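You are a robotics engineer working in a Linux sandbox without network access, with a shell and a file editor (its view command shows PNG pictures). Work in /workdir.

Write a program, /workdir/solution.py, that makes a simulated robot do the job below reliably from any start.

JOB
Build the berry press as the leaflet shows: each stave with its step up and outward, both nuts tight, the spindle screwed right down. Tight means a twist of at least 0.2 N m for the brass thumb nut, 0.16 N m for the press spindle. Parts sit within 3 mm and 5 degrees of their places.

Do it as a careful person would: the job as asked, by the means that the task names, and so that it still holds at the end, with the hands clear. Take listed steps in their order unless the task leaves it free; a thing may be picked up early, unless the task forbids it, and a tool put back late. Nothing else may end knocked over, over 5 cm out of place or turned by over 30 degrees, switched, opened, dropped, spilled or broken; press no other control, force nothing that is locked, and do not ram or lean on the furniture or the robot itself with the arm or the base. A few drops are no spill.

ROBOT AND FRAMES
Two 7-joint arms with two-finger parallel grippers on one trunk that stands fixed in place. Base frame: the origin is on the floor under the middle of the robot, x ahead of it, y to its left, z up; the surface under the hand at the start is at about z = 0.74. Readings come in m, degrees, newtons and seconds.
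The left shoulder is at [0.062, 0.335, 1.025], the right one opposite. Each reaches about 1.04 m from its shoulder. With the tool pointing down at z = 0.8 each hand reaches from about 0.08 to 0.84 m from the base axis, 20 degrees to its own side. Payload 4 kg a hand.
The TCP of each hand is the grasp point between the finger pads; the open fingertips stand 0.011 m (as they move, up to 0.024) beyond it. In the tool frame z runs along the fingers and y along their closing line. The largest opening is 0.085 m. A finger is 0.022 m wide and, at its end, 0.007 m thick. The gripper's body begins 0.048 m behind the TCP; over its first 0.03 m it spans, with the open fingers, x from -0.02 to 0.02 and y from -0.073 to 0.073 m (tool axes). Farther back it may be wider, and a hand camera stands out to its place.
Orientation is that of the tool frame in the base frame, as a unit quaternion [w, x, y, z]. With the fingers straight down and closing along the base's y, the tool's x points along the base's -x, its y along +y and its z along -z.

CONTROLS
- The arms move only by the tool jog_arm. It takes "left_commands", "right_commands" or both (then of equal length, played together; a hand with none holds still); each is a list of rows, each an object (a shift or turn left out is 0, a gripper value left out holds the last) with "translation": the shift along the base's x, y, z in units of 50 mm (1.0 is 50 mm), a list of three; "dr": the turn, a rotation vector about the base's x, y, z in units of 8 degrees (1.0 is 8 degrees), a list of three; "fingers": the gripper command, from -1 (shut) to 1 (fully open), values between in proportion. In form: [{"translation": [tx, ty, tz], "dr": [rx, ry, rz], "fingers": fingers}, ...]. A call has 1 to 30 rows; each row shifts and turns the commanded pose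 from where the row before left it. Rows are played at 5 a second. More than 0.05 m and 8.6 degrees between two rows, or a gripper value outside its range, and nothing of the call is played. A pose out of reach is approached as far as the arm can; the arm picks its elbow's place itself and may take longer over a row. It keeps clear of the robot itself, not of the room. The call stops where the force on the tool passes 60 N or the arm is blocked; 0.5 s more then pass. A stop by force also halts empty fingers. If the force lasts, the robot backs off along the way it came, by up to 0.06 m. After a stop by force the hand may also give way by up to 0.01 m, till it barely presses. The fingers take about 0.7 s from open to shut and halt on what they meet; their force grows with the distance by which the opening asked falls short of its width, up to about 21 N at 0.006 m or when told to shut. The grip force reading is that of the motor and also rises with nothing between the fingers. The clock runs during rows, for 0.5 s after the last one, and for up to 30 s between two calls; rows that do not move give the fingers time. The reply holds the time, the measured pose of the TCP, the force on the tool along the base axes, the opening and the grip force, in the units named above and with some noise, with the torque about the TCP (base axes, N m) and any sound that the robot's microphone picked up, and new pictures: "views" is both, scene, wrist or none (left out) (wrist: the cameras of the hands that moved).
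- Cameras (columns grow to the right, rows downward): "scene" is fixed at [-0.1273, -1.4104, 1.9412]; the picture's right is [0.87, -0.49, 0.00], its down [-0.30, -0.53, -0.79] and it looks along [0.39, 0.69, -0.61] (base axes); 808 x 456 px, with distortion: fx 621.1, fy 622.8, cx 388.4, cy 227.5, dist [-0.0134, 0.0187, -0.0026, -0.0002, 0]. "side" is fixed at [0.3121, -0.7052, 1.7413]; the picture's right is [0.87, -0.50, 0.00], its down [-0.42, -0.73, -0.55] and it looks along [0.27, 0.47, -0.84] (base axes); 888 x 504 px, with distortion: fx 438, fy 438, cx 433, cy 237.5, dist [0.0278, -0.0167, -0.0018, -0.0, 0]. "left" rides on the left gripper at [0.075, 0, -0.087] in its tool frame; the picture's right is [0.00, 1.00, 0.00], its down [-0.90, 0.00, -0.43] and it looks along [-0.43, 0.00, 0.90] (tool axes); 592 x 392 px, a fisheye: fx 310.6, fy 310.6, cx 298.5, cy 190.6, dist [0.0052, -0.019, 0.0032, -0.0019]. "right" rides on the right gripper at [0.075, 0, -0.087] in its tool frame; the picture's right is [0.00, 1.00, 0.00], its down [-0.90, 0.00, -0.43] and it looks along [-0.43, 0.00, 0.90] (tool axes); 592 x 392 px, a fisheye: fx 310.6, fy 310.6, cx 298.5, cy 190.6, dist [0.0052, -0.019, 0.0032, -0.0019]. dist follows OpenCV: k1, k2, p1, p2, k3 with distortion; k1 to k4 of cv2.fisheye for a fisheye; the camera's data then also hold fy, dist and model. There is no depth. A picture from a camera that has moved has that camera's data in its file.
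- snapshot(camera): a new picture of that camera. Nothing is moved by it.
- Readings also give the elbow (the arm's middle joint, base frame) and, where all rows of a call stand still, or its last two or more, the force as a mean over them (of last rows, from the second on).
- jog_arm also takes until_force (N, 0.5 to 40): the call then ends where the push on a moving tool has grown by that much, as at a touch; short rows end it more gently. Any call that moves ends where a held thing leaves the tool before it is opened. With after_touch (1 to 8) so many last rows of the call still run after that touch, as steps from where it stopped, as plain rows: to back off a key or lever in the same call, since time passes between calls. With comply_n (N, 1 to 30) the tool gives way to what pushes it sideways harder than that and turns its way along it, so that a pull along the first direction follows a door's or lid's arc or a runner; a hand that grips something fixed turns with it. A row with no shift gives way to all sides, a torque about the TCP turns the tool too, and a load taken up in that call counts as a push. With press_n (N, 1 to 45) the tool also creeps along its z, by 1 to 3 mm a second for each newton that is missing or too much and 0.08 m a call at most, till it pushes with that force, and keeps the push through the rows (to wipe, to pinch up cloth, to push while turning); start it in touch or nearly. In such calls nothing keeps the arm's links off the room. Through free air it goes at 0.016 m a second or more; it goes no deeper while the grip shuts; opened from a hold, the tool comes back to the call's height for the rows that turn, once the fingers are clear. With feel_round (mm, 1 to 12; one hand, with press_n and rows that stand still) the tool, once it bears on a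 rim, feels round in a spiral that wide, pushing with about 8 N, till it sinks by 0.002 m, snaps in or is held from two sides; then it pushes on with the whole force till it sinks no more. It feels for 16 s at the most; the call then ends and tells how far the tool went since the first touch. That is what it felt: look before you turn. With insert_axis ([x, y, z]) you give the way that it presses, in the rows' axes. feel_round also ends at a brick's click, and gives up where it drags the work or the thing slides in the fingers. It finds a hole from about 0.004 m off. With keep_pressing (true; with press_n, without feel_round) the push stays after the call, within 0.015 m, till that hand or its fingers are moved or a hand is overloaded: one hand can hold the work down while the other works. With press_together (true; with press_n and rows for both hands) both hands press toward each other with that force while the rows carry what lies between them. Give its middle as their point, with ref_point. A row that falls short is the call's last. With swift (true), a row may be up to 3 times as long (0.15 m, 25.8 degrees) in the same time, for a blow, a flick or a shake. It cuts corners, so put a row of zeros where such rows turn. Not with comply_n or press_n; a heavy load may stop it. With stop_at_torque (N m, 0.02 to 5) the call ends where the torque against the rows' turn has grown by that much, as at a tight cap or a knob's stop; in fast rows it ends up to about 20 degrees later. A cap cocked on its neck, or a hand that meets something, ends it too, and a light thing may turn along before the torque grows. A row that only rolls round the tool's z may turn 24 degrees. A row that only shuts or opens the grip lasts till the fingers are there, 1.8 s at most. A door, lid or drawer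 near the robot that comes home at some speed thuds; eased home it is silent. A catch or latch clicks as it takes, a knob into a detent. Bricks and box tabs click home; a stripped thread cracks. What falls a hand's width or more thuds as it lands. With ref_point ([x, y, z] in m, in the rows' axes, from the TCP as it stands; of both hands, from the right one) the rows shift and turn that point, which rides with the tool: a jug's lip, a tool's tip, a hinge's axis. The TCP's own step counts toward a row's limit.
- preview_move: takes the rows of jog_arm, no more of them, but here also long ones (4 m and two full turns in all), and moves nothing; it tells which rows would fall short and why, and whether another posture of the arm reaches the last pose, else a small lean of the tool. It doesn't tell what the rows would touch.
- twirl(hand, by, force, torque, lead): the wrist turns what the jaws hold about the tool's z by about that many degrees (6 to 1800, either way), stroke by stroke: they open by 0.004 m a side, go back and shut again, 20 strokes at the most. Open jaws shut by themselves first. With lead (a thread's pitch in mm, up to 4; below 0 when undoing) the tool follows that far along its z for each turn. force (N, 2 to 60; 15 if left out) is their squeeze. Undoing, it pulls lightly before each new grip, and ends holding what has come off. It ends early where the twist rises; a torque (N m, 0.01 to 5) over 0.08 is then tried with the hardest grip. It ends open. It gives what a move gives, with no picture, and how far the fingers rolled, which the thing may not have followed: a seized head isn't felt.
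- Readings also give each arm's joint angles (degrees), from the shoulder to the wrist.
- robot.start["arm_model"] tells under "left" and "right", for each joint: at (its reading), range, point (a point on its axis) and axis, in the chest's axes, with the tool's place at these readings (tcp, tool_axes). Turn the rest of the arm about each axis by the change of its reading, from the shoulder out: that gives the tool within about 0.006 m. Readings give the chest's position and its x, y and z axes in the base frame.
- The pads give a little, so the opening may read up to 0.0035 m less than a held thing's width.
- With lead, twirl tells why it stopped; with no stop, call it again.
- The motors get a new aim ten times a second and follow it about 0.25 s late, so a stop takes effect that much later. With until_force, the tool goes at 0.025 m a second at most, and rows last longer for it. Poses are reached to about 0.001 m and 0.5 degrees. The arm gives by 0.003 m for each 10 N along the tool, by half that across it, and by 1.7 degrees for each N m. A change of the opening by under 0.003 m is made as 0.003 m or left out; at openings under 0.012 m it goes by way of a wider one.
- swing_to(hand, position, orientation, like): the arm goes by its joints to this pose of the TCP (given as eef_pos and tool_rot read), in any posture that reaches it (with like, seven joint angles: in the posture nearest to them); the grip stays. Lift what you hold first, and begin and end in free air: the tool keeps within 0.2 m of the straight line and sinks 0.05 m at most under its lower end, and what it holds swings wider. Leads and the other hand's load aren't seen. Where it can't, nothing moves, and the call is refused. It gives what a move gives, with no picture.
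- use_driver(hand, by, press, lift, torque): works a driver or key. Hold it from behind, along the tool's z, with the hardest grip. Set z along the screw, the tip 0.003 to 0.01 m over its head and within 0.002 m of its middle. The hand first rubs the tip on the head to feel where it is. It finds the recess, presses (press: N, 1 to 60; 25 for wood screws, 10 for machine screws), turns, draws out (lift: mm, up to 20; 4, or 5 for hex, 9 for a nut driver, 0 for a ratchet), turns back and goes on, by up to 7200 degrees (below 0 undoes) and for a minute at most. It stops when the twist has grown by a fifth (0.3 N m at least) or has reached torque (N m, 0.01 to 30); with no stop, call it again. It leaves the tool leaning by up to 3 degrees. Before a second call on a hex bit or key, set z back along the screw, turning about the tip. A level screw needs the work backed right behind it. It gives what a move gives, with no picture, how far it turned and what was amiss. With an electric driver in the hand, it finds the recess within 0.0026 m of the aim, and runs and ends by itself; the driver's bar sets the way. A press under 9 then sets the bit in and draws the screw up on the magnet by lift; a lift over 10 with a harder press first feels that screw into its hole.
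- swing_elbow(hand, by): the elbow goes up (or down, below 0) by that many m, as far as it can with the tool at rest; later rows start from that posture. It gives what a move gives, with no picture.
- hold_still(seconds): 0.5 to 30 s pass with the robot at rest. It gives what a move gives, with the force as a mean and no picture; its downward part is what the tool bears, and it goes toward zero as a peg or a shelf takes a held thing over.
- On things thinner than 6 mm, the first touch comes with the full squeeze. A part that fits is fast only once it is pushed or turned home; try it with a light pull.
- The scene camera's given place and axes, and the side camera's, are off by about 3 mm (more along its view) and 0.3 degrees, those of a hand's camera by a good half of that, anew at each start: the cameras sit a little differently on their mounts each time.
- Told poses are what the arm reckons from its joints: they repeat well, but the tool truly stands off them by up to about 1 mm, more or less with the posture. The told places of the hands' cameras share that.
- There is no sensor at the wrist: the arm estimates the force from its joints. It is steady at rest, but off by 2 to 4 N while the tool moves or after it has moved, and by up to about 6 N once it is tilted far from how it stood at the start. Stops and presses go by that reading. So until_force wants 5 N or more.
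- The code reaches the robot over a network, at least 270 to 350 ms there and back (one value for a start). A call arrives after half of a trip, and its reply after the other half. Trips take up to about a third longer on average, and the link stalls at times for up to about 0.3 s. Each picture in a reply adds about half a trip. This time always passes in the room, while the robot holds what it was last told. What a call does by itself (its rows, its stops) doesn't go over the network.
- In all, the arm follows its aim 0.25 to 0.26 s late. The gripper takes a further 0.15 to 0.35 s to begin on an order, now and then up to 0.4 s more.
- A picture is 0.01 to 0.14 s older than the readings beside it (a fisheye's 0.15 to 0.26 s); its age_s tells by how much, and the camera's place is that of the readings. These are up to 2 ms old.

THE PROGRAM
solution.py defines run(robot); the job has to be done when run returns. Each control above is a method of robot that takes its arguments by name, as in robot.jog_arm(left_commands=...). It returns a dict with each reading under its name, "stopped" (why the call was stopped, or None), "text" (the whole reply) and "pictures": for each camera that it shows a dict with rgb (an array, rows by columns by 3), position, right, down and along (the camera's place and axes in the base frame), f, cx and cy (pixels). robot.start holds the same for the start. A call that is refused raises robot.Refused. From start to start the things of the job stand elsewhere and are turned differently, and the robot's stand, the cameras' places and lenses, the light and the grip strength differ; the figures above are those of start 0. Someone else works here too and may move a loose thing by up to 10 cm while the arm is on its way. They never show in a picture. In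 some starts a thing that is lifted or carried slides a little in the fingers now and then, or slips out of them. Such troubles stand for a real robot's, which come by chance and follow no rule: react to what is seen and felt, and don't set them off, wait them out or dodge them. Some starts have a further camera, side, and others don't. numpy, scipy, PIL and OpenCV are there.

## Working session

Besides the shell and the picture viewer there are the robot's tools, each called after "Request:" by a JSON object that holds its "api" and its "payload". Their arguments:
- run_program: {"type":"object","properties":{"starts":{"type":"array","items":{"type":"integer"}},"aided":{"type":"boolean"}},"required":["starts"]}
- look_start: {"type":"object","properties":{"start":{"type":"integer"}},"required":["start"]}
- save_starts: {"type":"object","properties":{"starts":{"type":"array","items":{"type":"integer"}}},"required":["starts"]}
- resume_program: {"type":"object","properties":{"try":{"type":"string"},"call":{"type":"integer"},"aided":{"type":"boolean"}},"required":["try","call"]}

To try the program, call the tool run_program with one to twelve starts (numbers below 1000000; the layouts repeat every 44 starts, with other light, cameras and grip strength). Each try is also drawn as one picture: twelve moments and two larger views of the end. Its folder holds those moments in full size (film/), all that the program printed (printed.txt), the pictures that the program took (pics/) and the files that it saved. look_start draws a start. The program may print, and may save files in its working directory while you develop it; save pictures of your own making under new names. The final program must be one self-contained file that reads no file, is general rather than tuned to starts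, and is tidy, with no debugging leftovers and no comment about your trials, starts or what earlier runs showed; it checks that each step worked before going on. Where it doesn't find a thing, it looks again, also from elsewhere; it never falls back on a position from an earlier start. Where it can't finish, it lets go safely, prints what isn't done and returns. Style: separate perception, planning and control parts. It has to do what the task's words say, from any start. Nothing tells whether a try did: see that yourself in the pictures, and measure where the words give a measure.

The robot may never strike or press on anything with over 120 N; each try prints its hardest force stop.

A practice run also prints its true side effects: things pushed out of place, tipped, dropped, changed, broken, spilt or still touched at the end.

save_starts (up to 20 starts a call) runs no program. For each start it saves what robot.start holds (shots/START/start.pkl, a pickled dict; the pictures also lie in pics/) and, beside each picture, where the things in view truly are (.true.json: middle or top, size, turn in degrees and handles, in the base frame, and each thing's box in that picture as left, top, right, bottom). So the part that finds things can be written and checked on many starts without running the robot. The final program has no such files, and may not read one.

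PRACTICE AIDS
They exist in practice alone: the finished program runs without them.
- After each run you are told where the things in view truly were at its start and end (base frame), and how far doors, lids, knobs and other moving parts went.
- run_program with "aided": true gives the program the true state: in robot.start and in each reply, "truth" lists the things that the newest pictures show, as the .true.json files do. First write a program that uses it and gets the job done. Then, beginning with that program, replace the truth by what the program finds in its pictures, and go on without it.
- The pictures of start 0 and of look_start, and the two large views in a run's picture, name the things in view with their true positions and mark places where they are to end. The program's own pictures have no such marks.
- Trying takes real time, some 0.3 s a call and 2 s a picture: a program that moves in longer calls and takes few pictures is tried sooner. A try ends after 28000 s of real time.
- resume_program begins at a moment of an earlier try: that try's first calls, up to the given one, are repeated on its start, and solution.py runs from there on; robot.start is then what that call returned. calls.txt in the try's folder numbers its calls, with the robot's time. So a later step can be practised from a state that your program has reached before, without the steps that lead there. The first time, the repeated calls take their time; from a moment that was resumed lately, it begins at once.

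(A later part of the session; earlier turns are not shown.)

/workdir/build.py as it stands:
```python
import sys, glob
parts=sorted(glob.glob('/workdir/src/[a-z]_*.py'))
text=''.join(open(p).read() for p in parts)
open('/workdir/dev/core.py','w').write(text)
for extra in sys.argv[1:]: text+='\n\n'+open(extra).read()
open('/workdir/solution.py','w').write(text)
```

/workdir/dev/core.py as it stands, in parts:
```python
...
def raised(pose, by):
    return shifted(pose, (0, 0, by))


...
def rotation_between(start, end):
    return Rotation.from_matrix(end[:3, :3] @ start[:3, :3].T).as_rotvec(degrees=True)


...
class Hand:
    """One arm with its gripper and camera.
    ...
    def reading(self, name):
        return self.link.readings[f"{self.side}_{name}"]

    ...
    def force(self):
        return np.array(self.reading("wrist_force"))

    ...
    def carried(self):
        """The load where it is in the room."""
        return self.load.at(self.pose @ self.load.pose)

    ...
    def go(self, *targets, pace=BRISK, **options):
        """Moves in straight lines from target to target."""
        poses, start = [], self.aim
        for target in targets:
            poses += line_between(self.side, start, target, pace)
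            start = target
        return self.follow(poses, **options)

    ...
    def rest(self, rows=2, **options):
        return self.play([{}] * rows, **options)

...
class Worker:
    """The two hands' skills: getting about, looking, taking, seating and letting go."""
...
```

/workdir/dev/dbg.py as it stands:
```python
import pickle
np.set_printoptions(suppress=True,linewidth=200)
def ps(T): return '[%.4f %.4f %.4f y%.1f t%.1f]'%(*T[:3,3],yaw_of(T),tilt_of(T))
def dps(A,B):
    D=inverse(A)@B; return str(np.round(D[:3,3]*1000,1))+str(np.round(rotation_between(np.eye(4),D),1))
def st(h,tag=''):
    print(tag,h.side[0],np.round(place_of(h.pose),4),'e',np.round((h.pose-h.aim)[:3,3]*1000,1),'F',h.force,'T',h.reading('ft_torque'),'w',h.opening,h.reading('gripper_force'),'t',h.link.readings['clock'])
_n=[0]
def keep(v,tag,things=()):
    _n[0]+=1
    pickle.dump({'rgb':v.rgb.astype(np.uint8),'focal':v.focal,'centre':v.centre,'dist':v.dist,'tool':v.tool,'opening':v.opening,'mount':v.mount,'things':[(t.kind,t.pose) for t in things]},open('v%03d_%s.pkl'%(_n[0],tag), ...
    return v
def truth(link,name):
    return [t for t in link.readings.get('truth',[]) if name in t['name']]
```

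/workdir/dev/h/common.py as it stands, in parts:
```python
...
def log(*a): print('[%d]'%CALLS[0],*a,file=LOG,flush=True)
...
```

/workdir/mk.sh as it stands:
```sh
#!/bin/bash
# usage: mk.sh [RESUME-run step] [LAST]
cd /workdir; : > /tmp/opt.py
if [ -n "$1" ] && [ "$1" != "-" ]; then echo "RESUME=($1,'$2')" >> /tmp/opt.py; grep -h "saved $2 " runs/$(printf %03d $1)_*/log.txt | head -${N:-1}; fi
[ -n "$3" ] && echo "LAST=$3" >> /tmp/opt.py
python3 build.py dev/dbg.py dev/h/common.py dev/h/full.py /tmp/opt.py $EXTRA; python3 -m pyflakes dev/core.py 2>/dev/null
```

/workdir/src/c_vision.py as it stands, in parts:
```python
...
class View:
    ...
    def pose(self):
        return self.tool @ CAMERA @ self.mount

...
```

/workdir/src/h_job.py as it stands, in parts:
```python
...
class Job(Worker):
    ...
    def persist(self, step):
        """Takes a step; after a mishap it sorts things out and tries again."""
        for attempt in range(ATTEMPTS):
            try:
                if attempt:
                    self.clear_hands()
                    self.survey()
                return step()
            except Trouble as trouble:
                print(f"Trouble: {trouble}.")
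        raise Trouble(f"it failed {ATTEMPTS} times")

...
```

View /workdir/v/a.png

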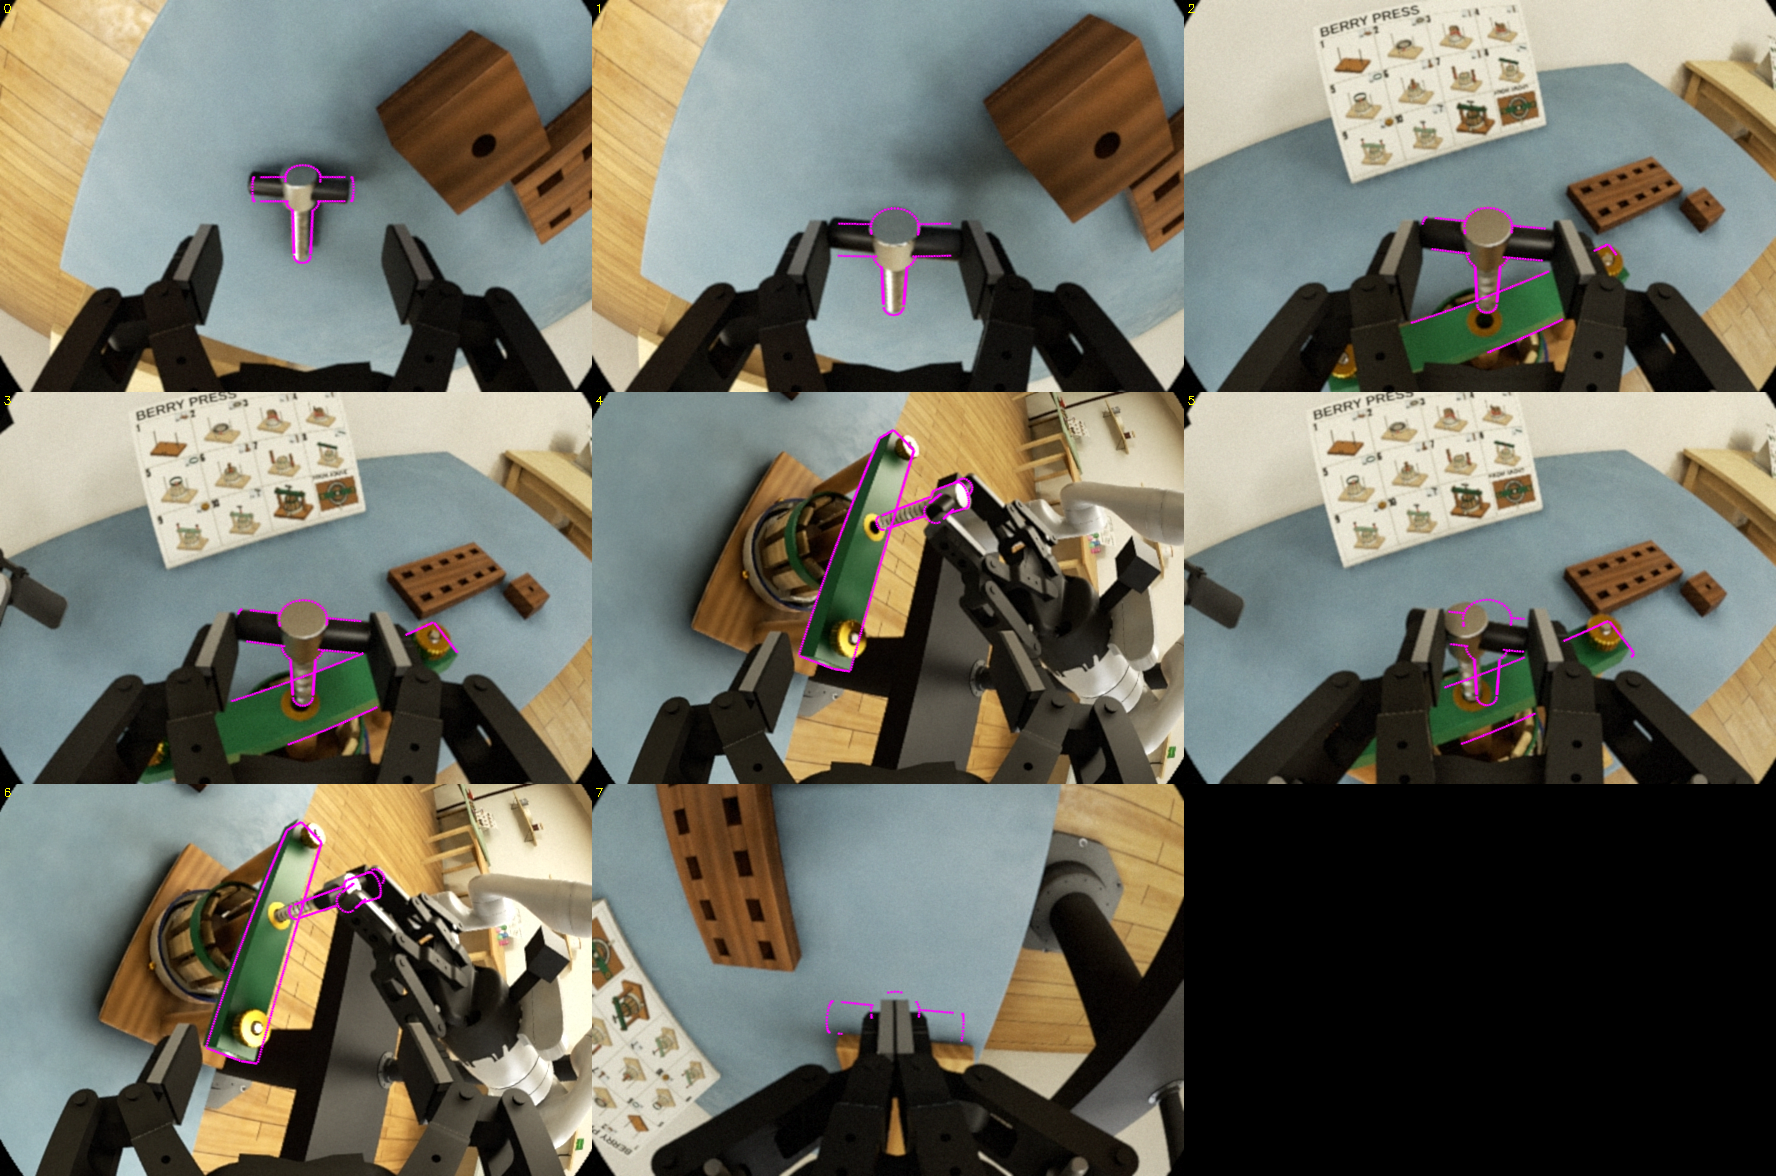

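```bash
cd /workdir; grep -n -B14 -A22 "TROUBLE the stave" runs/045_start0/log.txt | cut -c1-200; grep "<leave" runs/045_start0/log.txt; cat src/b_shapes.py
```

```text
119-[384] touch [ -0.  -0. -13.] False went -12.8 [0.4265 -0.0191 0.7805 y179.9 t0.2] [ 0.8 -1.4 -0.1]
120-[385] touch [ -0.   -0.  -14.5] True went -8.9 [0.4274 -0.0185 0.7716 y-180.0 t0.3] [ 1.9 -2.4 -0.9]
121-[388] locate stave 1 [0.6 0.1 0. ][0.  0.  1.8] 0.73 98 <leave
122-[388] saved 11 clock 771.2 real 213
123-[388] == step 12 the stave in slot 2
124-[391] locate stave 1 [ 1.8 -1.1  0. ][0.  0.  1.8] 0.98 128 <measure
125-[393] touch [  0.   0. -22.] False went -22.2 [0.6572 -0.4048 0.8471 y-88.1 t179.8] [ 1.  -0.2  1.5]
126-[393] grip stave 9 right [0.6564 -0.4049 0.8475 y-88.2 t180.0] lean0
127-[394] opening 0.0072
128-[397] locate_held stave 1 [ 0.3 -0.5  0.1][-0.3 -0.1 -0. ] 0.92 113 <measure_load
129-[397] locate pan 1 [-0.5  0.2  0. ][0. 0. 0.] 1.00 46 <measure
130-[404] touch [ -0.  -0. -13.] False went -12.9 [0.4352 -0.0452 0.7802 y-144.3 t0.2] [-0.2 -1.7 -2.2]
131-[405] touch [ -0.   -0.  -14.2] True went -7.8 [0.4361 -0.0449 0.7724 y-144.3 t0.3] [ 2.  -1.2 -0.4]
132-[408] locate stave 1 [0.7 8.5 0. ][ 0.   0.  -5.4] 0.56 112 <leave
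133:[408] TROUBLE the stave 9 did not stay in its place < run persist go fit_stave leave
134-[435] survey  MISSING []
135-[435] == step 12 the stave in slot 2
136-[440] locate stave 1 [-0.3  0.3  0. ][ 0.   0.  -1.7] 0.70 135 <measure
137-[446] touch [  0.   0. -22.] False went -22.0 [0.4384 -0.0446 0.8750 y-55.8 t179.8] [2.4 1.3 2.6]
138-[446] grip stave 9 left [0.4380 -0.0448 0.8745 y-55.9 t180.0] lean0
139-[447] opening 0.0072
140-[449] locate_held stave 1 [ 0.6 -0.   0.1][ 0.  -0.1 -0. ] 0.76 112 <measure_load
141-[451] locate_held stave 1 [-0.2 -0.4  0. ][-0.5  0.2 -0. ] 0.91 112 <measure_load
142-[451] locate pan 1 [-0.2 -0.   0. ][0.  0.  0.1] 1.00 42 <measure
143-[456] touch [ -0.  -0. -13.] False went -12.4 [0.4359 -0.0451 0.7807 y-144.1 t0.2] [-2.6  0.8  1.3]
144-[457] touch [ -0.   -0.  -14.7] True went -8.7 [0.4367 -0.0455 0.7720 y-144.1 t0.2] [0.1 2.  1.5]
145-[460] locate stave 1 [0.4 0.2 0. ][0.  0.  0.5] 0.77 127 <leave
146-[460] saved 12 clock 916.5 real 274
147-[460] == step 13 the stave in slot 3
148-[464] locate stave 1 [ 1.7 -0.6  0. ][0.  0.  1.5] 0.98 127 <measure
149-[467] touch [  0.   0. -22.] False went -22.0 [0.6570 -0.4474 0.8476 y-88.5 t179.6] [ 0.1 -1.  -0.5]
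150-[467] grip stave 10 right [0.6573 -0.4469 0.8475 y-88.4 t180.0] lean0
151-[468] opening 0.0072
152-[471] locate_held stave 1 [-1.3 -3.5 -0.4][-2.1  1.4  0.6] 0.79 97 <measure_load
153-[471] locate pan 1 [ 0.5 -0.3  0. ][ 0.  0. -0.] 1.00 46 <measure
154-[478] touch [ -0.  -0. -13.] False went -13.2 [0.4560 -0.0603 0.7800 y-108.2 t0.3] [-0.9  0.2 -0.3]
155-[479] touch [ -0.  -0. -14.] True went -8.9 [0.4580 -0.0602 0.7711 y-108.2 t0.2] [ 0.6 -1.2  0.3]
[142] locate pan 1 [-0.3 -0.4  0. ][0.  0.  0.4] 1.00 72 <leave
[205] locate stave 1 [0.1 0.6 0. ][ 0.  0. -0.] 0.74 101 <leave
[256] locate stave 1 [0.  0.6 0. ][ 0.   0.  -0.2] 0.76 101 <leave
[277] locate stave 1 [-0.1  1.   0. ][0.  0.  0.8] 0.58 128 <leave
[299] locate stave 1 [ 0.1 -0.2  0. ][ 0.   0.  -0.3] 0.81 135 <leave
[318] locate stave 1 [-0.4 -1.6  0. ][ 0.   0.  -0.5] 0.62 87 <leave
[339] locate stave 1 [-0.2 -0.6  0. ][ 0.   0.  -1.4] 0.54 94 <leave
[370] locate stave 1 [ 0.  -0.2  0. ][0.  0.  6.8] 0.56 94 <leave
[388] locate stave 1 [0.6 0.1 0. ][0.  0.  1.8] 0.73 98 <leave
[408] locate stave 1 [0.7 8.5 0. ][ 0.   0.  -5.4] 0.56 112 <leave
[460] locate stave 1 [0.4 0.2 0. ][0.  0.  0.5] 0.77 127 <leave
[482] locate stave 1 [-1.   1.3  0. ][0.  0.  5.8] 0.71 75 <leave
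[528] locate hoop 1 [-0.7  1.1  0. ][0.  0.  1.1] 0.64 289 <leave
[557] locate stamp 1 [0.6 0.3 0. ][ 0.   0.  -2.8] 0.70 90 <leave
[587] locate post 1 [0.8 0.6 0. ][0. 0. 0.] 0.31 191 <leave
[612] locate post 1 [ 1.2 -0.8  0. ][ 0.  0. -0.] 0.28 192 <leave
[757] locate beam 1 [0.1 0.1 0. ][0.  0.  0.2] 0.84 367 <leave


# Each part's origin lies in the middle of its underside. The x axis points to the base's two
# close pins, along the pan's spout, to the side of a stave that has the step, and along the beam.
TABLE_Z = 0.74
BASE_TOP, PIN_HEIGHT = 0.028, 0.012
ROD_Y, ROD_TOP = 0.1, 0.192
PAN_RADIUS, PAN_WALL, PAN_HEIGHT, PAN_PLATE = 0.066, 0.004, 0.03, 0.022
SLOT_RADIUS, SLOT_FLOOR = 0.044, 0.004
STAVE_STEP, STAVE_LENGTH, TAB_MIDDLE = 0.075, 0.095, -0.0025
HOOP_RADIUS, HOOP_WALL, HOOP_HEIGHT = 0.0505, 0.004, 0.016
STAMP_HEIGHT = 0.097
POST_HEIGHT = 0.124
BEAM_HEIGHT = 0.022
NUT_HEIGHT = 0.0143
BLOCK_HEIGHT = 0.036
SHAFT_LENGTH, BAR_Z, BAR_LENGTH, SPINDLE_LENGTH = 0.06, 0.0695, 0.055, 0.079

PINS = [(0.0706, -0.0135), (0.0706, 0.0135), (-0.051, -0.051), (-0.051, 0.051)]
PAN_HOLES = np.vstack([ring(r, PAN_PLATE, n, 90) for r, n in ((0.0084, 6), (0.0175, 12), (0.0266, 18))])
PAN_SLOTS = [frame(yaw=36 * k) @ frame((SLOT_RADIUS, 0, SLOT_FLOOR)) for k in range(10)]
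RACK_SLOTS = [frame((x, y, 0.005)) for x in (0.026, -0.026) for y in (-0.084, -0.042, 0, 0.042, 0.084)]
ALONG_X = turned((0, 90, 0))
ALONG_Y = turned((-90, 0, 0))

SHAPES = {
    "base": [Box((-0.08, 0.08), (-0.125, 0.125), (0.004, BASE_TOP - 0.0035), "wood")]
    + [Tube(0.004, (BASE_TOP, ROD_TOP - 0.001), "steel", pose=frame((0, y, 0))) for y in (-ROD_Y, ROD_Y)]
    + [Tube(0.004, (BASE_TOP, BASE_TOP + PIN_HEIGHT), pose=frame((x, y, 0))) for x, y in PINS],
    "pan": [Tube(PAN_RADIUS, (0, PAN_HEIGHT), "enamel", bore=PAN_RADIUS - PAN_WALL),
            Tube(0.053, (0, PAN_PLATE)),
            Tube(0.0055, (PAN_RADIUS, 0.098), "white", pose=frame((0, 0, 0.012)) @ ALONG_X)],
    "stave": [Box((-0.006, 0.006), (-0.01, 0.01), (0, STAVE_STEP), "pale"),
              Box((-0.006, 0.001), (-0.01, 0.01), (STAVE_STEP, STAVE_LENGTH - 0.003), "pale"),
              Box((-0.006, -0.002), (-0.01, 0.01), (STAVE_LENGTH - 0.003, STAVE_LENGTH), "pale")],
    "hoop": [Tube(HOOP_RADIUS, (0, HOOP_HEIGHT), "green", bore=HOOP_RADIUS - HOOP_WALL)],
    "stamp": [Tube(0.036, (0, 0.012), "wood"), Tube(0.014, (0.012, STAMP_HEIGHT), "wood")],
    "post": [Tube(0.015, (0, POST_HEIGHT), "wood", bore=0.005)],
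    "beam": [Box((-0.12, 0.12), (-0.017, 0.017), (0, BEAM_HEIGHT), "green")],
    "nut": [Tube(0.013, (0, NUT_HEIGHT), "brass", bore=0.004)],
    "spindle": [Tube(0.006, (0, SHAFT_LENGTH), "steel"), Tube(0.0095, (SHAFT_LENGTH, SPINDLE_LENGTH), "steel"),
                Tube(0.0068, (-BAR_LENGTH / 2, BAR_LENGTH / 2), "black", pose=frame((0, 0, BAR_Z)) @ ALONG_Y)],
    "rack": [Box((-0.047, 0.047), (-0.106, 0.106), (0, 0.022), "dark")],
    "block": [Box((-0.0315, 0.0315), (-0.0315, 0.0315), (0, BLOCK_HEIGHT), "dark")],
    "leaflet": [Box((0, 0.3), (-0.21, 0.21), (-0.003, 0), "white", pose=turned((0, -60.5, 0))),
                Box((0.15, 0.152), (-0.21, 0.21), (0, 0.26)), Box((0, 0.18), (-0.21, 0.21), (0, 0.002))],
}

# How each kind can rest on something level, with its middle over the origin; the usual way comes first.
REST_POSES = {kind: [np.eye(4)] for kind in SHAPES}
REST_POSES["stave"] = [frame((0, 0, height)) @ ALONG_X @ frame((0, 0, -STAVE_LENGTH / 2), roll)
                       for roll, height in ((180, 0.006), (0, 0.006), (90, 0.01), (-90, 0.01))] + [np.eye(4)]
REST_POSES["post"].append(frame((-POST_HEIGHT / 2, 0, 0.015)) @ ALONG_X)
REST_POSES["stamp"].append(frame((-0.04, 0, 0.0377)) @ turned((0, 104.5, 0)))
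REST_POSES["spindle"] = [frame((-0.04, 0, 0.006)) @ turned((0, 86.7, 0))]

BUSH = Tube(0.0125, (BEAM_HEIGHT, BEAM_HEIGHT + 0.0001), "brass", bore=0.006)
RODS = [frame((0, y, 0)) for y in (ROD_Y, -ROD_Y)]
NUT_PITCH, SPINDLE_PITCH = 0.00125, 0.005
MAX_OPENING = 0.085


def filled_rack(pose):
    return joined(Thing("rack", pose), *(Thing("stave", pose @ slot) for slot in RACK_SLOTS))


def turns_of(pose, kind):
    """The poses in which a part looks and works just as at `pose`."""
    yaws = {"pan": (0,), "stave": (0,), "beam": (0, 180)}.get(kind, range(0, 360, 30))
    return [pose @ frame(yaw=yaw) for yaw in yaws]


def fingertip(opening):
    """How far the fingertips stand beyond the TCP; they swing forward as they shut."""
    return math.sqrt(0.0575 ** 2 - (opening / 2 - 0.0057) ** 2) - 0.033


def gripper(pose, opening):
    return Thing("gripper", pose, gripper_solids(round(opening, 3)))


@functools.lru_cache(maxsize=None)
def gripper_solids(opening):
    """The hand in its tool frame; the first nine solids are those that its camera sees."""
    def link(start, end, half_width):
        dy, dz = end[0] - start[0], end[1] - start[1]
        place = frame((0, *start)) @ turned((-math.degrees(math.atan2(dy, dz)), 0, 0))
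        return Box((-half_width, half_width), (-0.006, 0.006), (-0.005, math.hypot(dy, dz) + 0.005), pose=place)

    tip, pad = fingertip(opening), opening / 2
    crank = 0.8 * (1 - opening / MAX_OPENING)
    knuckle = (0.0306 + 0.0315 * math.cos(crank) + 0.0041 * math.sin(crank),
               -0.0835 + 0.0315 * math.sin(crank) - 0.0041 * math.cos(crank))
    solids = []
    for s in (-1, 1):
        solids += [Box((-0.011, 0.011), (s * pad, s * (pad + 0.0075)), (tip - 0.04, tip)),
                   link((s * 0.0132, -0.0775), (s * (pad + 0.0075), tip - 0.0445), 0.0195),
                   link((s * (pad + 0.0075), tip - 0.0445), (s * (pad + 0.0255), tip - 0.051), 0.0135),
                   link((s * knuckle[0], knuckle[1]), (s * (pad + 0.0255), tip - 0.051), 0.0145)]
    solids += [Box((-0.02, 0.02), (-0.04, 0.04), (-0.1, -0.066)),
               Tube(0.0385, (-0.145, -0.095)),
               Box((-0.058, -0.03), (-0.018, 0.018), (-0.118, -0.08)),
               Box((0.062, 0.098), (-0.016, 0.016), (-0.115, -0.081)),
               Box((0.03, 0.077), (-0.046, 0.046), (-0.162, -0.14)),
               Tube(0.047, (-0.35, -0.145))]
    return solids
```

```bash
cd /workdir; cat src/d_scene.py
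```

```text
CELL = 0.003
CELLS = np.stack(np.meshgrid(np.arange(0.2, 1.1, CELL), np.arange(-0.9, 0.8, CELL), indexing="ij"), axis=-1)
LEVELS = (0.005, 0.011, 0.021, 0.034, 0.06, 0.09, 0.118)
HUE = {"base": "warm", "rack": "warm", "block": "warm", "stamp": "warm", "post": "warm", "stave": "warm",
       "nut": "brass", "beam": "green", "hoop": "green", "pan": "plain", "spindle": "plain", "leaflet": "plain"}
CONTRAST = {kind: {"warm": WARM, "brass": WARM, "green": GREEN}.get(hue) for kind, hue in HUE.items()}
PLAIN_SHAPES = {"base": SHAPES["base"][:1], "pan": [Tube(0.06, (0.015, 0.025))],
                "leaflet": [Box((0, 0.02), (-0.21, 0.21), (0, 0.006))]}
ON_TABLE = (0.004, 0.004, 0, 0, 0, 4)


def hues(view):
    """How far each pixel is of each hue, judged against the table's own colour."""
    log = np.log(cv2.GaussianBlur(view.rgb, (0, 0), 0.7) + 6)
    warmth, green = log[..., 0] - log[..., 2], log[..., 1] - (log[..., 0] + log[..., 2]) / 2
    free = view.free > 0
    bluest = free & (warmth < np.percentile(warmth[free], 25))
    warmth, green = warmth - np.median(warmth[bluest]), green - np.median(green[bluest])
    return {"table": (1 - ramp(warmth, 0.25, 0.35)),
            "warm": ramp(warmth, 0.55, 0.85),
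            "brass": ramp(warmth, 0.45, 0.75) * ramp(green, 0.13, 0.25),
            "green": ramp(green, 0.08, 0.22) * (1 - ramp(warmth, 0.4, 0.6)),
            "plain": ramp(warmth, 0.2, 0.35) * (1 - ramp(warmth, 0.8, 1.0))}


@functools.lru_cache(maxsize=None)
def template(kind, rest, yaw):
    """For each level that cuts the thing: which cells lie in it, and which in a band round it."""
    thing = Thing(kind, frame(yaw=yaw) @ REST_POSES[kind][rest], PLAIN_SHAPES.get(kind))
    count = int(np.abs(thing.surface(0.02)[:, :2]).max() / CELL) + 7
    axis = CELL * np.arange(-count, count + 1)
    cuts = {}
    for level in LEVELS:
        points = np.stack(np.meshgrid(axis, axis, [level], indexing="ij"), axis=-1)[:, :, 0]
        inside = (thing.distance(points) < 0.0003).astype(np.uint8)
        if inside.any():
            away = CELL * cv2.distanceTransform(1 - inside, cv2.DIST_L2, 5)
            cuts[level] = inside.astype(np.float32), ((away > 0.005) & (away < 0.015)).astype(np.float32)
    return cuts


class Survey:
    """Views of the whole table, in which things are found by their hue and bulk."""

    def __init__(self, views):
        self.views = views
        self.hues = [hues(view) for view in views]
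        self.pixels = {level: [self._cell_pixels(view, level) for view in views] for level in LEVELS}
        self.table = self._find_table()
        self.open = [self._on_table(view) for view in views]

    @staticmethod
    def _cell_pixels(view, level):
        return view.project(np.dstack([CELLS, np.full(CELLS.shape[:2], TABLE_Z + level)])).astype(np.float32)

    def _levelled(self, images, level):
        return np.array([cv2.remap(image, pixels, None, cv2.INTER_LINEAR)
                         for image, pixels in zip(images, self.pixels[level])])

    def _find_table(self):
        """The corners of the table's top."""
        seen = self._levelled([view.free for view in self.views], LEVELS[0])
        blue = (seen * self._levelled([hue["table"] for hue in self.hues], LEVELS[0])).sum(axis=0)
        mask = cv2.morphologyEx((blue > 0.7 * seen.sum(axis=0) + 0.1).astype(np.uint8), cv2.MORPH_OPEN, np.ones((9, 9)))
        _, labels, stats, _ = cv2.connectedComponentsWithStats(mask)
        if len(stats) < 2:
            raise Trouble("the table is not seen")
        cells = CELLS[labels == 1 + stats[1:, cv2.CC_STAT_AREA].argmax()]
        return cv2.boxPoints(cv2.minAreaRect(cells.astype(np.float32)))

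    def _on_table(self, view):
        """1 where a pixel of the view looks at the table or at something on it."""
        rows, columns = np.indices(view.free.shape)
        places = view.on_level(np.dstack([columns, rows]), TABLE_Z)
        return view.free * (inset(self.table, places) > 0.002).astype(np.float32)

    def discount(self, thing):
        """Leaves the pixels that show this thing out of further searches."""
        for view, mask in zip(self.views, self.open):
            mask *= 1 - view.silhouette(thing)

    def _evidence(self, hue, level):
        """For each cell: whether the views show the hue there on the whole, and whether all of them do."""
        seen = self._levelled(self.open, level)
        shown = self._levelled([hues[hue] for hues in self.hues], level)
        mean = ((seen * shown).sum(axis=0) + 0.01) / (seen.sum(axis=0) + 0.1)
        return mean, np.minimum(mean, np.where(seen > 0.9, shown, 1).min(axis=0))

    def guesses(self, kind, count=3):
        """The likeliest places of a thing of this kind, each as a score up to 1 and the thing."""
        evidence = functools.lru_cache(maxsize=None)(lambda level: self._evidence(HUE[kind], level))
        best, choice = np.full(CELLS.shape[:2], -1.0), np.zeros(CELLS.shape[:2], int)
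        options = [(rest, yaw) for rest in range(len(REST_POSES[kind])) for yaw in search_yaws(kind, rest)]
        for index, (rest, yaw) in enumerate(options):
            cuts = template(kind, rest, yaw)
            area, band_area = (sum(cut[k].sum() for cut in cuts.values()) for k in (0, 1))
            score = sum(cv2.filter2D(evidence(level)[0], -1, inside / area)
                        - cv2.filter2D(evidence(level)[1], -1, band / band_area) for level, (inside, band) in cuts.items())
            choice[score > best] = index
            best = np.maximum(best, score)
        found = []
        for _ in range(count):
            cell = np.unravel_index(best.argmax(), best.shape)
            rest, yaw = options[choice[cell]]
            found.append((best[cell], Thing(kind, frame((*CELLS[cell], TABLE_Z), yaw) @ REST_POSES[kind][rest])))
            best[np.linalg.norm(CELLS - CELLS[cell], axis=-1) < 0.025] = -1
        return found

    def share(self, hue, points, others):
        """How much of the hue the views show at each of these points."""
        seen = np.array([view.shows(points, others) for view in self.views])
        shown = np.array([view.sample(hues[hue], view.project(points)) for view, hues in zip(self.views, self.hues)])
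        return (seen * shown).sum(axis=0) / (seen.sum(axis=0) + 0.1)

    def fitted(self, thing, others):
        return fit_outline(thing, self.views, ON_TABLE, others, CONTRAST[thing.kind], (4, 3, 2), frame(place_of(thing.pose)))

    def turned_right(self, thing, others):
        """Settles what a thing's bulk leaves open: where the base's close pins, the spout and the steps point."""
        if thing.kind == "pan":
            spout = sum(self.share("plain", apply(thing.pose, ring(r, 0.014, 180)), others) for r in (0.078, 0.085, 0.092))
            return thing.pose @ frame(yaw=2 * np.argmax(sum(np.roll(spout, k) for k in range(-2, 3))))
        poses = [thing.pose, thing.pose @ frame(yaw=180)]
        if thing.kind == "base":
            pins = [(x, y, BASE_TOP + z) for x, y in PINS for z in (0.004, 0.008)]
            return max(poses, key=lambda pose: self.share("brass", apply(pose, pins), others).sum())
        if thing.kind == "rack":
            return max(poses, key=lambda pose: self.fitted(filled_rack(pose), others).support)
        return thing.pose

    def confirms(self, thing, others):
        """Whether the thing is still where it is thought to be."""
        fit = self.fitted(thing, others)
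        return fit.good(0.35) and gap(fit.pose, thing.pose) < 0.006

    def find(self, kind, others):
        """A thing of this kind that is not among the others, or None."""
        best, best_merit = None, 0.9
        for score, guess in self.guesses(kind):
            if score > 0.3 and score + 1 > best_merit:
                fit = self.fitted(guess, others)
                if fit.count >= 12 and score + fit.support > best_merit:
                    best, best_merit = guess.at(fit.pose), score + fit.support
        if best is not None and kind in ("base", "pan", "rack"):
            best.pose = self.turned_right(best, others)
            best.pose = self.fitted(filled_rack(best.pose) if kind == "rack" else best, others).pose
        return best


def search_yaws(kind, rest):
    if rest == 0 and kind in ("hoop", "stamp", "post", "nut", "pan"):
        return (0,)
    return {"base": range(0, 180, 4), "rack": range(90, 270, 4), "beam": range(0, 180, 4), "block": range(0, 90, 10),
            "leaflet": range(-40, 41, 3)}.get(kind, range(0, 360, 10))


DETAILS = {"base": SHAPES["base"][1:3], "beam": [BUSH]}
IN_HAND = {"stave": (0.0015, 0.0008, 0.001, 1, 2, 0.5), "post": (0.002, 0.001, 0.002, 1, 3, 0),
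           "stamp": (0.002, 0.001, 0.002, 1, 3, 0), "beam": (0.002, 0.001, 0.001, 1, 2, 1),
           "hoop": (0.002, 0.002, 0.002, 5, 5, 3), "pan": (0.003, 0.003, 0.003, 4, 4, 3),
           "nut": (0.002, 0.0005, 0.0005, 0, 0, 0), "spindle": (0.002, 0.002, 0.002, 2, 3, 8)}
NEAR, FAR = (8, 4, 3, 2), (20, 12, 8, 4, 3, 2)


def locate(thing, views, others):
    """Fits a thing that rests on something level, first as a whole and then by its finest marks."""
    pivot = frame(place_of(thing.pose))
    if thing.kind == "pan":
        fit = fit_holes(thing, views, ON_TABLE, others, (4, 3, 2), pivot)
        return fit if fit.good(0.7) else fit_holes(search_holes(thing, views[0]), views, ON_TABLE, others)
    fit = fit_outline(thing, views, ON_TABLE, others, CONTRAST[thing.kind], NEAR, pivot)
    if not fit.good(0.6):
        fit = max(fit, fit_outline(thing, views, ON_TABLE, others, CONTRAST[thing.kind], FAR, pivot), key=lambda f: f.support)
    if thing.kind in DETAILS:
        details = Thing(thing.kind, fit.pose, DETAILS[thing.kind])
        fine = fit_outline(details, views, (0.001, 0.001, 0, 0, 0, 0.5 * (thing.kind == "base")), others, None, (3, 2))
        fit.pose = fine.pose if fine.good() else fit.pose
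    return fit


def locate_held(thing, views, others):
    """Fits a part in the hand that took the first of the views."""
    tool, axis = views[0].tool, thing.pose[:3, 2]
    pivot = frame(apply(tool, (0, 0, fingertip(views[0].opening) - 0.008)))
    across = unit(np.cross(tool[:3, 1], axis))
    pivot[:3, :3] = np.stack([across, np.cross(axis, across), axis], axis=1)
    freedom = np.array(IN_HAND[thing.kind])
    if thing.kind == "pan":
        fit = fit_holes(thing, views, freedom, (), (4, 3, 2), pivot)
        drooping = (thing.at(pivot @ turned((angle, 0, 0)) @ inverse(pivot) @ thing.pose) for angle in range(-20, 21, 5))
        return fit if fit.good(0.8) else max((fit_holes(search_holes(pan, views[0]), views, freedom, (), (4, 3, 2), pivot)
                                              for pan in drooping), key=lambda fit: fit.support)
    fit = fit_outline(thing, views, freedom, others, CONTRAST[thing.kind], (6, 4, 3, 2), pivot)
    if not fit.good(0.7):
        slid = fit_outline(thing, views, 3 * freedom, others, CONTRAST[thing.kind], FAR, pivot)
        fit = slid if slid.support > fit.support + 0.1 else fit
    return fit


def locate_on_axis(thing, views, others):
    """Fits the height and turn of a nut or the spindle on its thread."""
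    solids = [Tube(0.0128, (0.001, 0.0135), "brass")] if thing.kind == "nut" else thing.solids
    freedom = (0.0003, 0.0003, 0.005, 0, 0, 6 * (thing.kind == "spindle"))
    return max((fit_outline(Thing(thing.kind, raised(thing.pose, by), solids), views, freedom, others, None, (8, 5, 3, 2))
                for by in (0, -0.004, 0.004)), key=lambda fit: fit.support)


STAVES = [f"stave {k}" for k in range(1, 11)]
POSTS, NUTS = ["post 1", "post 2"], ["nut 1", "nut 2"]
LOOSE = ["pan", "beam", "hoop", "stamp", "block", *POSTS, *STAVES, "spindle", *NUTS]


def kind_of(name):
    return name.split()[0]


class Scene:
    """What is known of the table and of the things on it, by name. Held things are not in it.

    `fitted` names the parts that have been checked in their places in the press.
    """

    def __init__(self):
        self.things, self.fitted, self.table = {}, set(), None

    def __getitem__(self, name):
        if name not in self.things:
            raise Trouble(f"the {name} has not been found")
        return self.things[name]

    def others(self, *names):
        return [thing for name, thing in self.things.items() if name not in names]

    def obstacles(self, *names):
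        return np.vstack([np.zeros((0, 3)), *(thing.surface() for thing in self.others(*names))])

    def riders(self, name):
        """The parts that move when this thing does."""
        if name == "rack" and name in self.things:
            return [stave for stave in STAVES if stave in self.things
                    and self[name].distance(place_of(self[stave].pose)) < 0]
        kinds = {"base": SHAPES, "pan": ("stave", "hoop", "stamp")}.get(name, ())
        return [part for part in self.fitted if kind_of(part) in kinds]

    def put(self, name, pose):
        motion = pose @ inverse(self[name].pose)
        for moved in (name, *self.riders(name)):
            self[moved].pose = motion @ self[moved].pose

    def _confirmed(self, name, survey):
        return name in self.things and survey.confirms(self[name], self.others(name))

    def update(self, survey):
        """Checks all things against a survey and searches for those that are not where they were."""
        self.table = survey.table
        for name in ("base", "leaflet", "rack"):
            found = None if self._confirmed(name, survey) else survey.find(name, self.others(name, *self.riders(name)))
            if found is not None and name in self.things:
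                turn = 0 if abs(wrap(yaw_of(found.pose) - yaw_of(self[name].pose))) < 90 else 180
                self.put(name, found.pose @ frame(yaw=turn))
            elif found is not None:
                self.things[name] = found
                if name == "rack":
                    self.things.update(zip(STAVES, (Thing("stave", found.pose @ slot) for slot in RACK_SLOTS)))
            if name in self.things:
                survey.discount(self[name])
        lost = [name for name in LOOSE if name not in self.fitted and not self._confirmed(name, survey)]
        self.things = {name: thing for name, thing in self.things.items() if name not in lost}
        for thing in self.others("base", "leaflet", "rack"):
            survey.discount(thing)
        for name in lost:
            found = survey.find(kind_of(name), self.others())
            if found is not None:
                self.things[name] = found
                survey.discount(found)
```

```bash
cd /workdir; cat > dev/h/x.py <<'E'
def bottom_out(self,hand,goal):
    st(hand,'start')
    for k in range(30):
        hand.go(raised(hand.aim,-0.001)); hand.rest(2); st(hand,'%.4f'%hand.carried.pose[2,3])
        if hand.force[2]>15: break
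    raise SystemExit
Worker.bottom_out=bottom_out
E
EXTRA=dev/h/x.py ./mk.sh 45 17 18
```

```text
[612] saved 17 clock 1215.2 real 411
```

Request:
{"api": "resume_program", "payload": {"try": "045_start0", "call": 612}}

```text
start 0: the program ran to its end; ended at 1330 s after 85 calls; force stops 0; side effects: bp beam is still touched; picture: runs/046_start0/film.png
truly, at the start (base frame, m): press base middle [0.694, -0.103, 0.836], turned -90.0 degrees; juice pan middle [0.614, 0.151, 0.755], turned -87.0 degrees; basket stave middle [0.602, -0.279, 0.792], turned -90.0 degrees; basket stave middle [0.602, -0.321, 0.792], turned -90.0 degrees; basket stave middle [0.602, -0.363, 0.792], turned -90.0 degrees; basket stave middle [0.602, -0.405, 0.792], turned -90.0 degrees; basket stave middle [0.602, -0.447, 0.792], turned -90.0 degrees; basket stave middle [0.654, -0.279, 0.792], turned -90.0 degrees; basket stave middle [0.654, -0.321, 0.792], turned -90.0 degrees; basket stave middle [0.654, -0.363, 0.792], turned -90.0 degrees; basket stave middle [0.654, -0.405, 0.792], turned -90.0 degrees; basket stave middle [0.654, -0.447, 0.792], turned -90.0 degrees; green hoop middle [0.887, 0.249, 0.748], turned -174.0 degrees; press stamp middle [0.466, 0.092, 0.788], turned 159.0 degrees; press post middle [0.462, -0.045, 0.802], turned -164.0 degrees; press post middle [0.452, 0.262, 0.802], turned 46.0 degrees
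truly, at the end (base frame, m): press base middle [0.47, -0.019, 0.836], turned -90.0 degrees; juice pan middle [0.455, -0.019, 0.783], turned -90.0 degrees; basket stave middle [0.515, -0.019, 0.819], turned 90.0 degrees; basket stave middle [0.485, -0.061, 0.82], turned 18.0 degrees; basket stave middle [0.507, -0.045, 0.819], turned 54.0 degrees; basket stave middle [0.507, 0.006, 0.819], turned 126.0 degrees; basket stave middle [0.485, 0.022, 0.819], turned 162.0 degrees; basket stave middle [0.428, -0.02, 0.82], turned -90.0 degrees; basket stave middle [0.458, 0.022, 0.819], turned -162.0 degrees; basket stave middle [0.436, 0.007, 0.819], turned -126.0 degrees; basket stave middle [0.436, -0.046, 0.819], turned -54.0 degrees; basket stave middle [0.458, -0.062, 0.819], turned -18.0 degrees; green hoop middle [0.472, -0.019, 0.855], turned 99.0 degrees; press stamp middle [0.471, -0.018, 0.838], turned 158.0 degrees; press post middle [0.47, -0.119, 0.83], turned -162.0 degrees; press post middle [0.47, 0.08, 0.83], turned 16.0 degrees
2] F [1.1 0.9 1.4] T [-0.17, 0.13, 0.01] w 0.0338 20.8 t 1280.2
0.9103 l [ 0.4705 -0.0204  0.9373] e [ 0.6 -2.6  0.2] F [1.1 0.9 1.4] T [-0.18, 0.15, 0.0] w 0.0338 20.2 t 1282.6
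0.9090 l [ 0.4704 -0.0205  0.936 ] e [ 0.5 -2.7 -0.1] F [1.8 0.2 2. ] T [-0.03, 0.2, -0.02] w 0.0338 21.3 t 1285.0
0.9077 l [ 0.4707 -0.0205  0.9347] e [ 0.8 -2.7 -0.4] F [ 1.7 -0.7  1.9] T [0.07, 0.21, 0.06] w 0.0338 20.5 t 1287.4
0.9066 l [ 0.4707 -0.0205  0.9336] e [ 0.8 -2.7 -0.5] F [1.5 0.5 1.6] T [-0.11, 0.16, 0.02] w 0.0338 20.3 t 1289.8
0.9066 l [ 0.4707 -0.0205  0.9336] e [ 0.8 -2.7  0.5] F [1.5 0.5 1.6] T [-0.09, 0.15, 0.02] w 0.0338 21.1 t 1292.1
0.9048 l [ 0.4706 -0.0203  0.9318] e [ 0.7 -2.5 -0.3] F [1.  0.4 1.4] T [-0.1, 0.1, 0.03] w 0.0338 20.6 t 1294.4
0.9038 l [ 0.4707 -0.0202  0.9308] e [ 0.8 -2.4 -0.3] F [ 0.5 -0.1  1.7] T [-0.03, 0.05, 0.0] w 0.0338 21.2 t 1296.8
0.9026 l [ 0.4708 -0.0202  0.9296] e [ 0.9 -2.4 -0.5] F [ 0.5 -0.1  1.1] T [0.02, 0.1, 0.0] w 0.0338 21.2 t 1299.3
0.9025 l [ 0.4708 -0.0202  0.9295] e [ 0.9 -2.4  0.4] F [ 0.4 -0.1  1.1] T [0.02, 0.1, -0.02] w 0.0338 21.1 t 1301.6
0.9011 l [ 0.47   -0.0197  0.9281] e [ 0.1 -1.9  0. ] F [1.7 0.1 0.6] T [-0.02, 0.24, -0.01] w 0.0338 20.7 t 1304.0
0.8998 l [ 0.4699 -0.0198  0.9268] e [ 0.  -2.  -0.3] F [1.6 0.7 0.9] T [-0.11, 0.25, -0.02] w 0.0338 21.0 t 1306.3
0.8985 l [ 0.4701 -0.0201  0.9255] e [ 0.2 -2.3 -0.6] F [1.3 0.1 0.6] T [-0.03, 0.17, 0.02] w 0.0338 20.9 t 1308.7
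0.8985 l [ 0.4701 -0.0201  0.9255] e [ 0.2 -2.3  0.4] F [1.4 0.2 0.7] T [-0.05, 0.19, 0.01] w 0.0338 21.0 t 1311.0
0.8968 l [ 0.4702 -0.0199  0.9238] e [ 0.3 -2.1 -0.3] F [1.5 0.2 0.3] T [-0.09, 0.21, 0.04] w 0.0338 20.7 t 1313.4
0.8957 l [ 0.4703 -0.0201  0.9227] e [ 0.4 -2.3 -0.4] F [ 2.4 -0.1 -0.4] T [-0.04, 0.39, 0.01] w 0.0338 20.6 t 1315.8
0.8944 l [ 0.4703 -0.0202  0.9214] e [ 0.4 -2.4 -0.7] F [ 2.4  0.4 -0.3] T [-0.07, 0.39, 0.02] w 0.0338 20.8 t 1318.3
0.8944 l [ 0.4703 -0.0202  0.9214] e [ 0.4 -2.4  0.3] F [ 2.5  0.4 -0.4] T [-0.07, 0.4, 0.01] w 0.0338 20.8 t 1320.7
0.8931 l [ 0.4704 -0.0199  0.9201] e [ 0.5 -2.1  0. ] F [ 1.7  0.9 -0.2] T [-0.17, 0.3, -0.04] w 0.0338 21.1 t 1323.1
0.8921 l [ 0.4703 -0.0199  0.9191] e [ 0.4 -2.1  0. ] F [2.  0.9 0.3] T [-0.17, 0.32, -0.05] w 0.0338 20.7 t 1325.4
0.8908 l [ 0.4701 -0.0203  0.9178] e [ 0.2 -2.5 -0.3] F [ 2.5  1.5 -0.3] T [-0.2, 0.34, -0.06] w 0.0338 20.7 t 1327.8
0.8906 l [ 0.4701 -0.0204  0.9176] e [ 0.2 -2.6  0.5] F [2.1 1.4 2. ] T [-0.13, 0.33, -0.02] w 0.0338 20.2 t 1330.2
```

```bash
cd /workdir; head -c 2500 runs/046_start0/printed.txt; cat runs/046_start0/log.txt
```

```text
start l [ 0.47   -0.0207  0.9468] e [ 0.1 -2.9 -0.3] F [1.5 1.3 1.5] T [-0.17, 0.13, 0.04] w 0.0338 20.7 t 1259.0
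0.9185 l [ 0.4703 -0.0204  0.9455] e [ 0.4 -2.6 -0.6] F [1.5 1.3 1.2] T [-0.25, 0.17, -0.01] w 0.0338 20.7 t 1261.4
0.9175 l [ 0.4702 -0.0207  0.9445] e [ 0.3 -2.9 -0.6] F [1.6 1.4 0.6] T [-0.23, 0.2, -0.04] w 0.0338 20.7 t 1263.7
0.9175 l [ 0.4702 -0.0207  0.9445] e [ 0.3 -2.9  0.4] F [1.6 1.3 0.6] T [-0.23, 0.21, -0.03] w 0.0338 21.3 t 1266.1
0.9159 l [ 0.4702 -0.0206  0.9429] e [ 0.3 -2.8 -0.2] F [2.3 1.6 0.9] T [-0.22, 0.31, -0.08] w 0.0338 20.6 t 1268.4
0.9150 l [ 0.4702 -0.0205  0.942 ] e [ 0.3 -2.7 -0.1] F [2.4 1.6 0.5] T [-0.27, 0.36, -0.04] w 0.0338 20.7 t 1270.8
0.9138 l [ 0.4703 -0.0204  0.9408] e [ 0.4 -2.6 -0.3] F [2.3 1.9 1.1] T [-0.36, 0.34, 0.01] w 0.0338 20.8 t 1273.2
0.9126 l [ 0.4703 -0.0205  0.9396] e [ 0.4 -2.7 -0.5] F [1.7 1.7 0.9] T [-0.23, 0.27, -0.01] w 0.0338 20.7 t 1275.5
0.9112 l [ 0.4704 -0.0205  0.9382] e [ 0.5 -2.7 -0.9] F [1.1 0.8 1.4] T [-0.18, 0.13, 0.0] w 0.0338 20.8 t 1277.9
0.9113 l [ 0.4704 -0.0205  0.9383] e [ 0.5 -2.7  0.2] F [1.1 0.9 1.4] T [-0.17, 0.13, 0.01] w 0.0338 20.8 t 1280.2
0.9103 l [ 0.4705 -0.0204  0.9373] e [ 0.6 -2.6  0.2] F [1.1 0.9 1.4] T [-0.18, 0.15, 0.0] w 0.0338 20.2 t 1282.6
0.9090 l [ 0.4704 -0.0205  0.936 ] e [ 0.5 -2.7 -0.1] F [1.8 0.2 2. ] T [-0.03, 0.2, -0.02] w 0.0338 21.3 t 1285.0
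0.9077 l [ 0.4707 -0.0205  0.9347] e [ 0.8 -2.7 -0.4] F [ 1.7 -0.7  1.9] T [0.07, 0.21, 0.06] w 0.0338 20.5 t 1287.4
0.9066 l [ 0.4707 -0.0205  0.9336] e [ 0.8 -2.7 -0.5] F [1.5 0.5 1.6] T [-0.11, 0.16, 0.02] w 0.0338 20.3 t 1289.8
0.9066 l [ 0.4707 -0.0205  0.9336] e [ 0.8 -2.7  0.5] F [1.5 0.5 1.6] T [-0.09, 0.15, 0.02] w 0.0338 21.1 t 1292.1
0.9048 l [ 0.4706 -0.0203  0.9318] e [ 0.7 -2.5 -0.3] F [1.  0.4 1.4] T [-0.1, 0.1, 0.03] w 0.0338 20.6 t 1294.4
0.9038 l [ 0.4707 -0.0202  0.9308] e [ 0.8 -2.4 -0.3] F [ 0.5 -0.1  1.7] T [-0.03, 0.05, 0.0] w 0.0338 21.2 t 1296.8
0.9026 l [ 0.4708 -0.0202  0.9296] e [ 0.9 -2.4 -0.5] F [ 0.5 -0.1  1.1] T [0.02, 0.1, 0.0] w 0.0338 21.2 t 1299.3
0.9025 l [ 0.4708 -0.0202  0.9295] e [ 0.9 -2.4  0.4] F [ 0.4 -0.1  1.1] T [0.02, 0.1, -0.02] w 0.0338 21.1 t 1301.6
0.9011 l [ 0.47   -0.0197  0.9281] e [ 0.1 -1.9  0. ] F [1.7 0.1 0.6] T [-0.02, 0.24, -0.01] w 0.0338 20.7 t 1304.0
0.8998 l [ 0.4699 -0.0198  0.9268] e [ 0.  -2.  -0.3] F [1.6 0.7 0.9] T [-0.11, 0.25, -0.02] w 0.0338 21.0 t 1306.3
0.8985 l [ 0.4701 -0.0201  0.9255] e [ 0.2 -2.3 -0.6] F [1.3 0.1 0.6] T [-0.0[612] == step 18 the beam
[617] locate base 2 [0.3 0.8 0. ][ 0.   0.  -0.1] 0.78 622 <measure
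[620] locate beam 1 [ 1.3 -0.3  0. ][ 0.   0.  -0.1] 0.93 374 <measure
[626] touch [  0.   0. -22.] False went -22.0 [0.5776 0.3615 0.7659 y-29.9 t179.7] [2.  0.4 3.1]
[626] grip beam left [0.5768 0.3636 0.7659 y-30.1 t180.0] lean0
[627] opening 0.0338
[629] locate_held beam 1 [ 0.1  0.3 -0.6][-0.1 -0.3 -0.2] 0.94 185 <measure_load
[631] locate_held beam 1 [-0.2  0.  -0.5][-0.   0.8  0.1] 0.84 187 <measure_load
[631] locate base 1 [ 0.4 -1.1  0. ][ 0.   0.  -0.1] 0.86 232 <line_up
[637] touch [ -0.  -0. -15.] False went -14.6 [0.4698 -0.0203 0.9198 y90.0 t0.6] [1.5 1.3 1.5]
```

```bash
cd /workdir; cat > dev/h/x.py <<'E'
_f=Hand.follow
def follow(self,poses,**k):
    a=self.aim; r=_f(self,poses,**k)
    log(self.side[0],len(poses),k,'d',np.round((self.aim-a)[:3,3]*1000,1),'e',np.round((self.pose-self.aim)[:3,3]*1000,1),np.round(rotation_between(self.aim,self.pose),1),'F',self.force,self.reading('joint angles'),'<'+' '.join(f.name for f in traceback.extract_stack()[-4:-1]))
    return r
Hand.follow=follow
E
EXTRA=dev/h/x.py ./mk.sh 45 17 18; sed -i 's/^            return step()/            return step()/' src/h_job.py
```

```text
[612] saved 17 clock 1215.2 real 411
```

Request:
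{"api": "resume_program", "payload": {"try": "045_start0", "call": 612}}

```text
start 0: the program ran to its end; ended at 1400 s after 85 calls; force stops 0; side effects: none; picture: runs/047_start0/film.png
truly, at the start (base frame, m): press base middle [0.694, -0.103, 0.836], turned -90.0 degrees; juice pan middle [0.614, 0.151, 0.755], turned -87.0 degrees; basket stave middle [0.602, -0.279, 0.792], turned -90.0 degrees; basket stave middle [0.602, -0.321, 0.792], turned -90.0 degrees; basket stave middle [0.602, -0.363, 0.792], turned -90.0 degrees; basket stave middle [0.602, -0.405, 0.792], turned -90.0 degrees; basket stave middle [0.602, -0.447, 0.792], turned -90.0 degrees; basket stave middle [0.654, -0.279, 0.792], turned -90.0 degrees; basket stave middle [0.654, -0.321, 0.792], turned -90.0 degrees; basket stave middle [0.654, -0.363, 0.792], turned -90.0 degrees; basket stave middle [0.654, -0.405, 0.792], turned -90.0 degrees; basket stave middle [0.654, -0.447, 0.792], turned -90.0 degrees; green hoop middle [0.887, 0.249, 0.748], turned -174.0 degrees; press stamp middle [0.466, 0.092, 0.788], turned 159.0 degrees; press post middle [0.462, -0.045, 0.802], turned -164.0 degrees; press post middle [0.452, 0.262, 0.802], turned 46.0 degrees
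truly, at the end (base frame, m): press base middle [0.47, -0.019, 0.836], turned -90.0 degrees; juice pan middle [0.455, -0.019, 0.783], turned -90.0 degrees; basket stave middle [0.515, -0.019, 0.819], turned 90.0 degrees; basket stave middle [0.485, -0.061, 0.82], turned 18.0 degrees; basket stave middle [0.507, -0.045, 0.819], turned 54.0 degrees; basket stave middle [0.507, 0.006, 0.819], turned 126.0 degrees; basket stave middle [0.485, 0.022, 0.819], turned 162.0 degrees; basket stave middle [0.428, -0.02, 0.82], turned -90.0 degrees; basket stave middle [0.458, 0.022, 0.819], turned -162.0 degrees; basket stave middle [0.436, 0.007, 0.819], turned -126.0 degrees; basket stave middle [0.436, -0.046, 0.819], turned -54.0 degrees; basket stave middle [0.458, -0.062, 0.819], turned -18.0 degrees; green hoop middle [0.472, -0.019, 0.855], turned 99.0 degrees; press stamp middle [0.471, -0.018, 0.838], turned 158.0 degrees; press post middle [0.47, -0.119, 0.83], turned -162.0 degrees; press post middle [0.47, 0.08, 0.83], turned 16.0 degrees
Trouble: the beam does not go all the way down.
The press is built.
```

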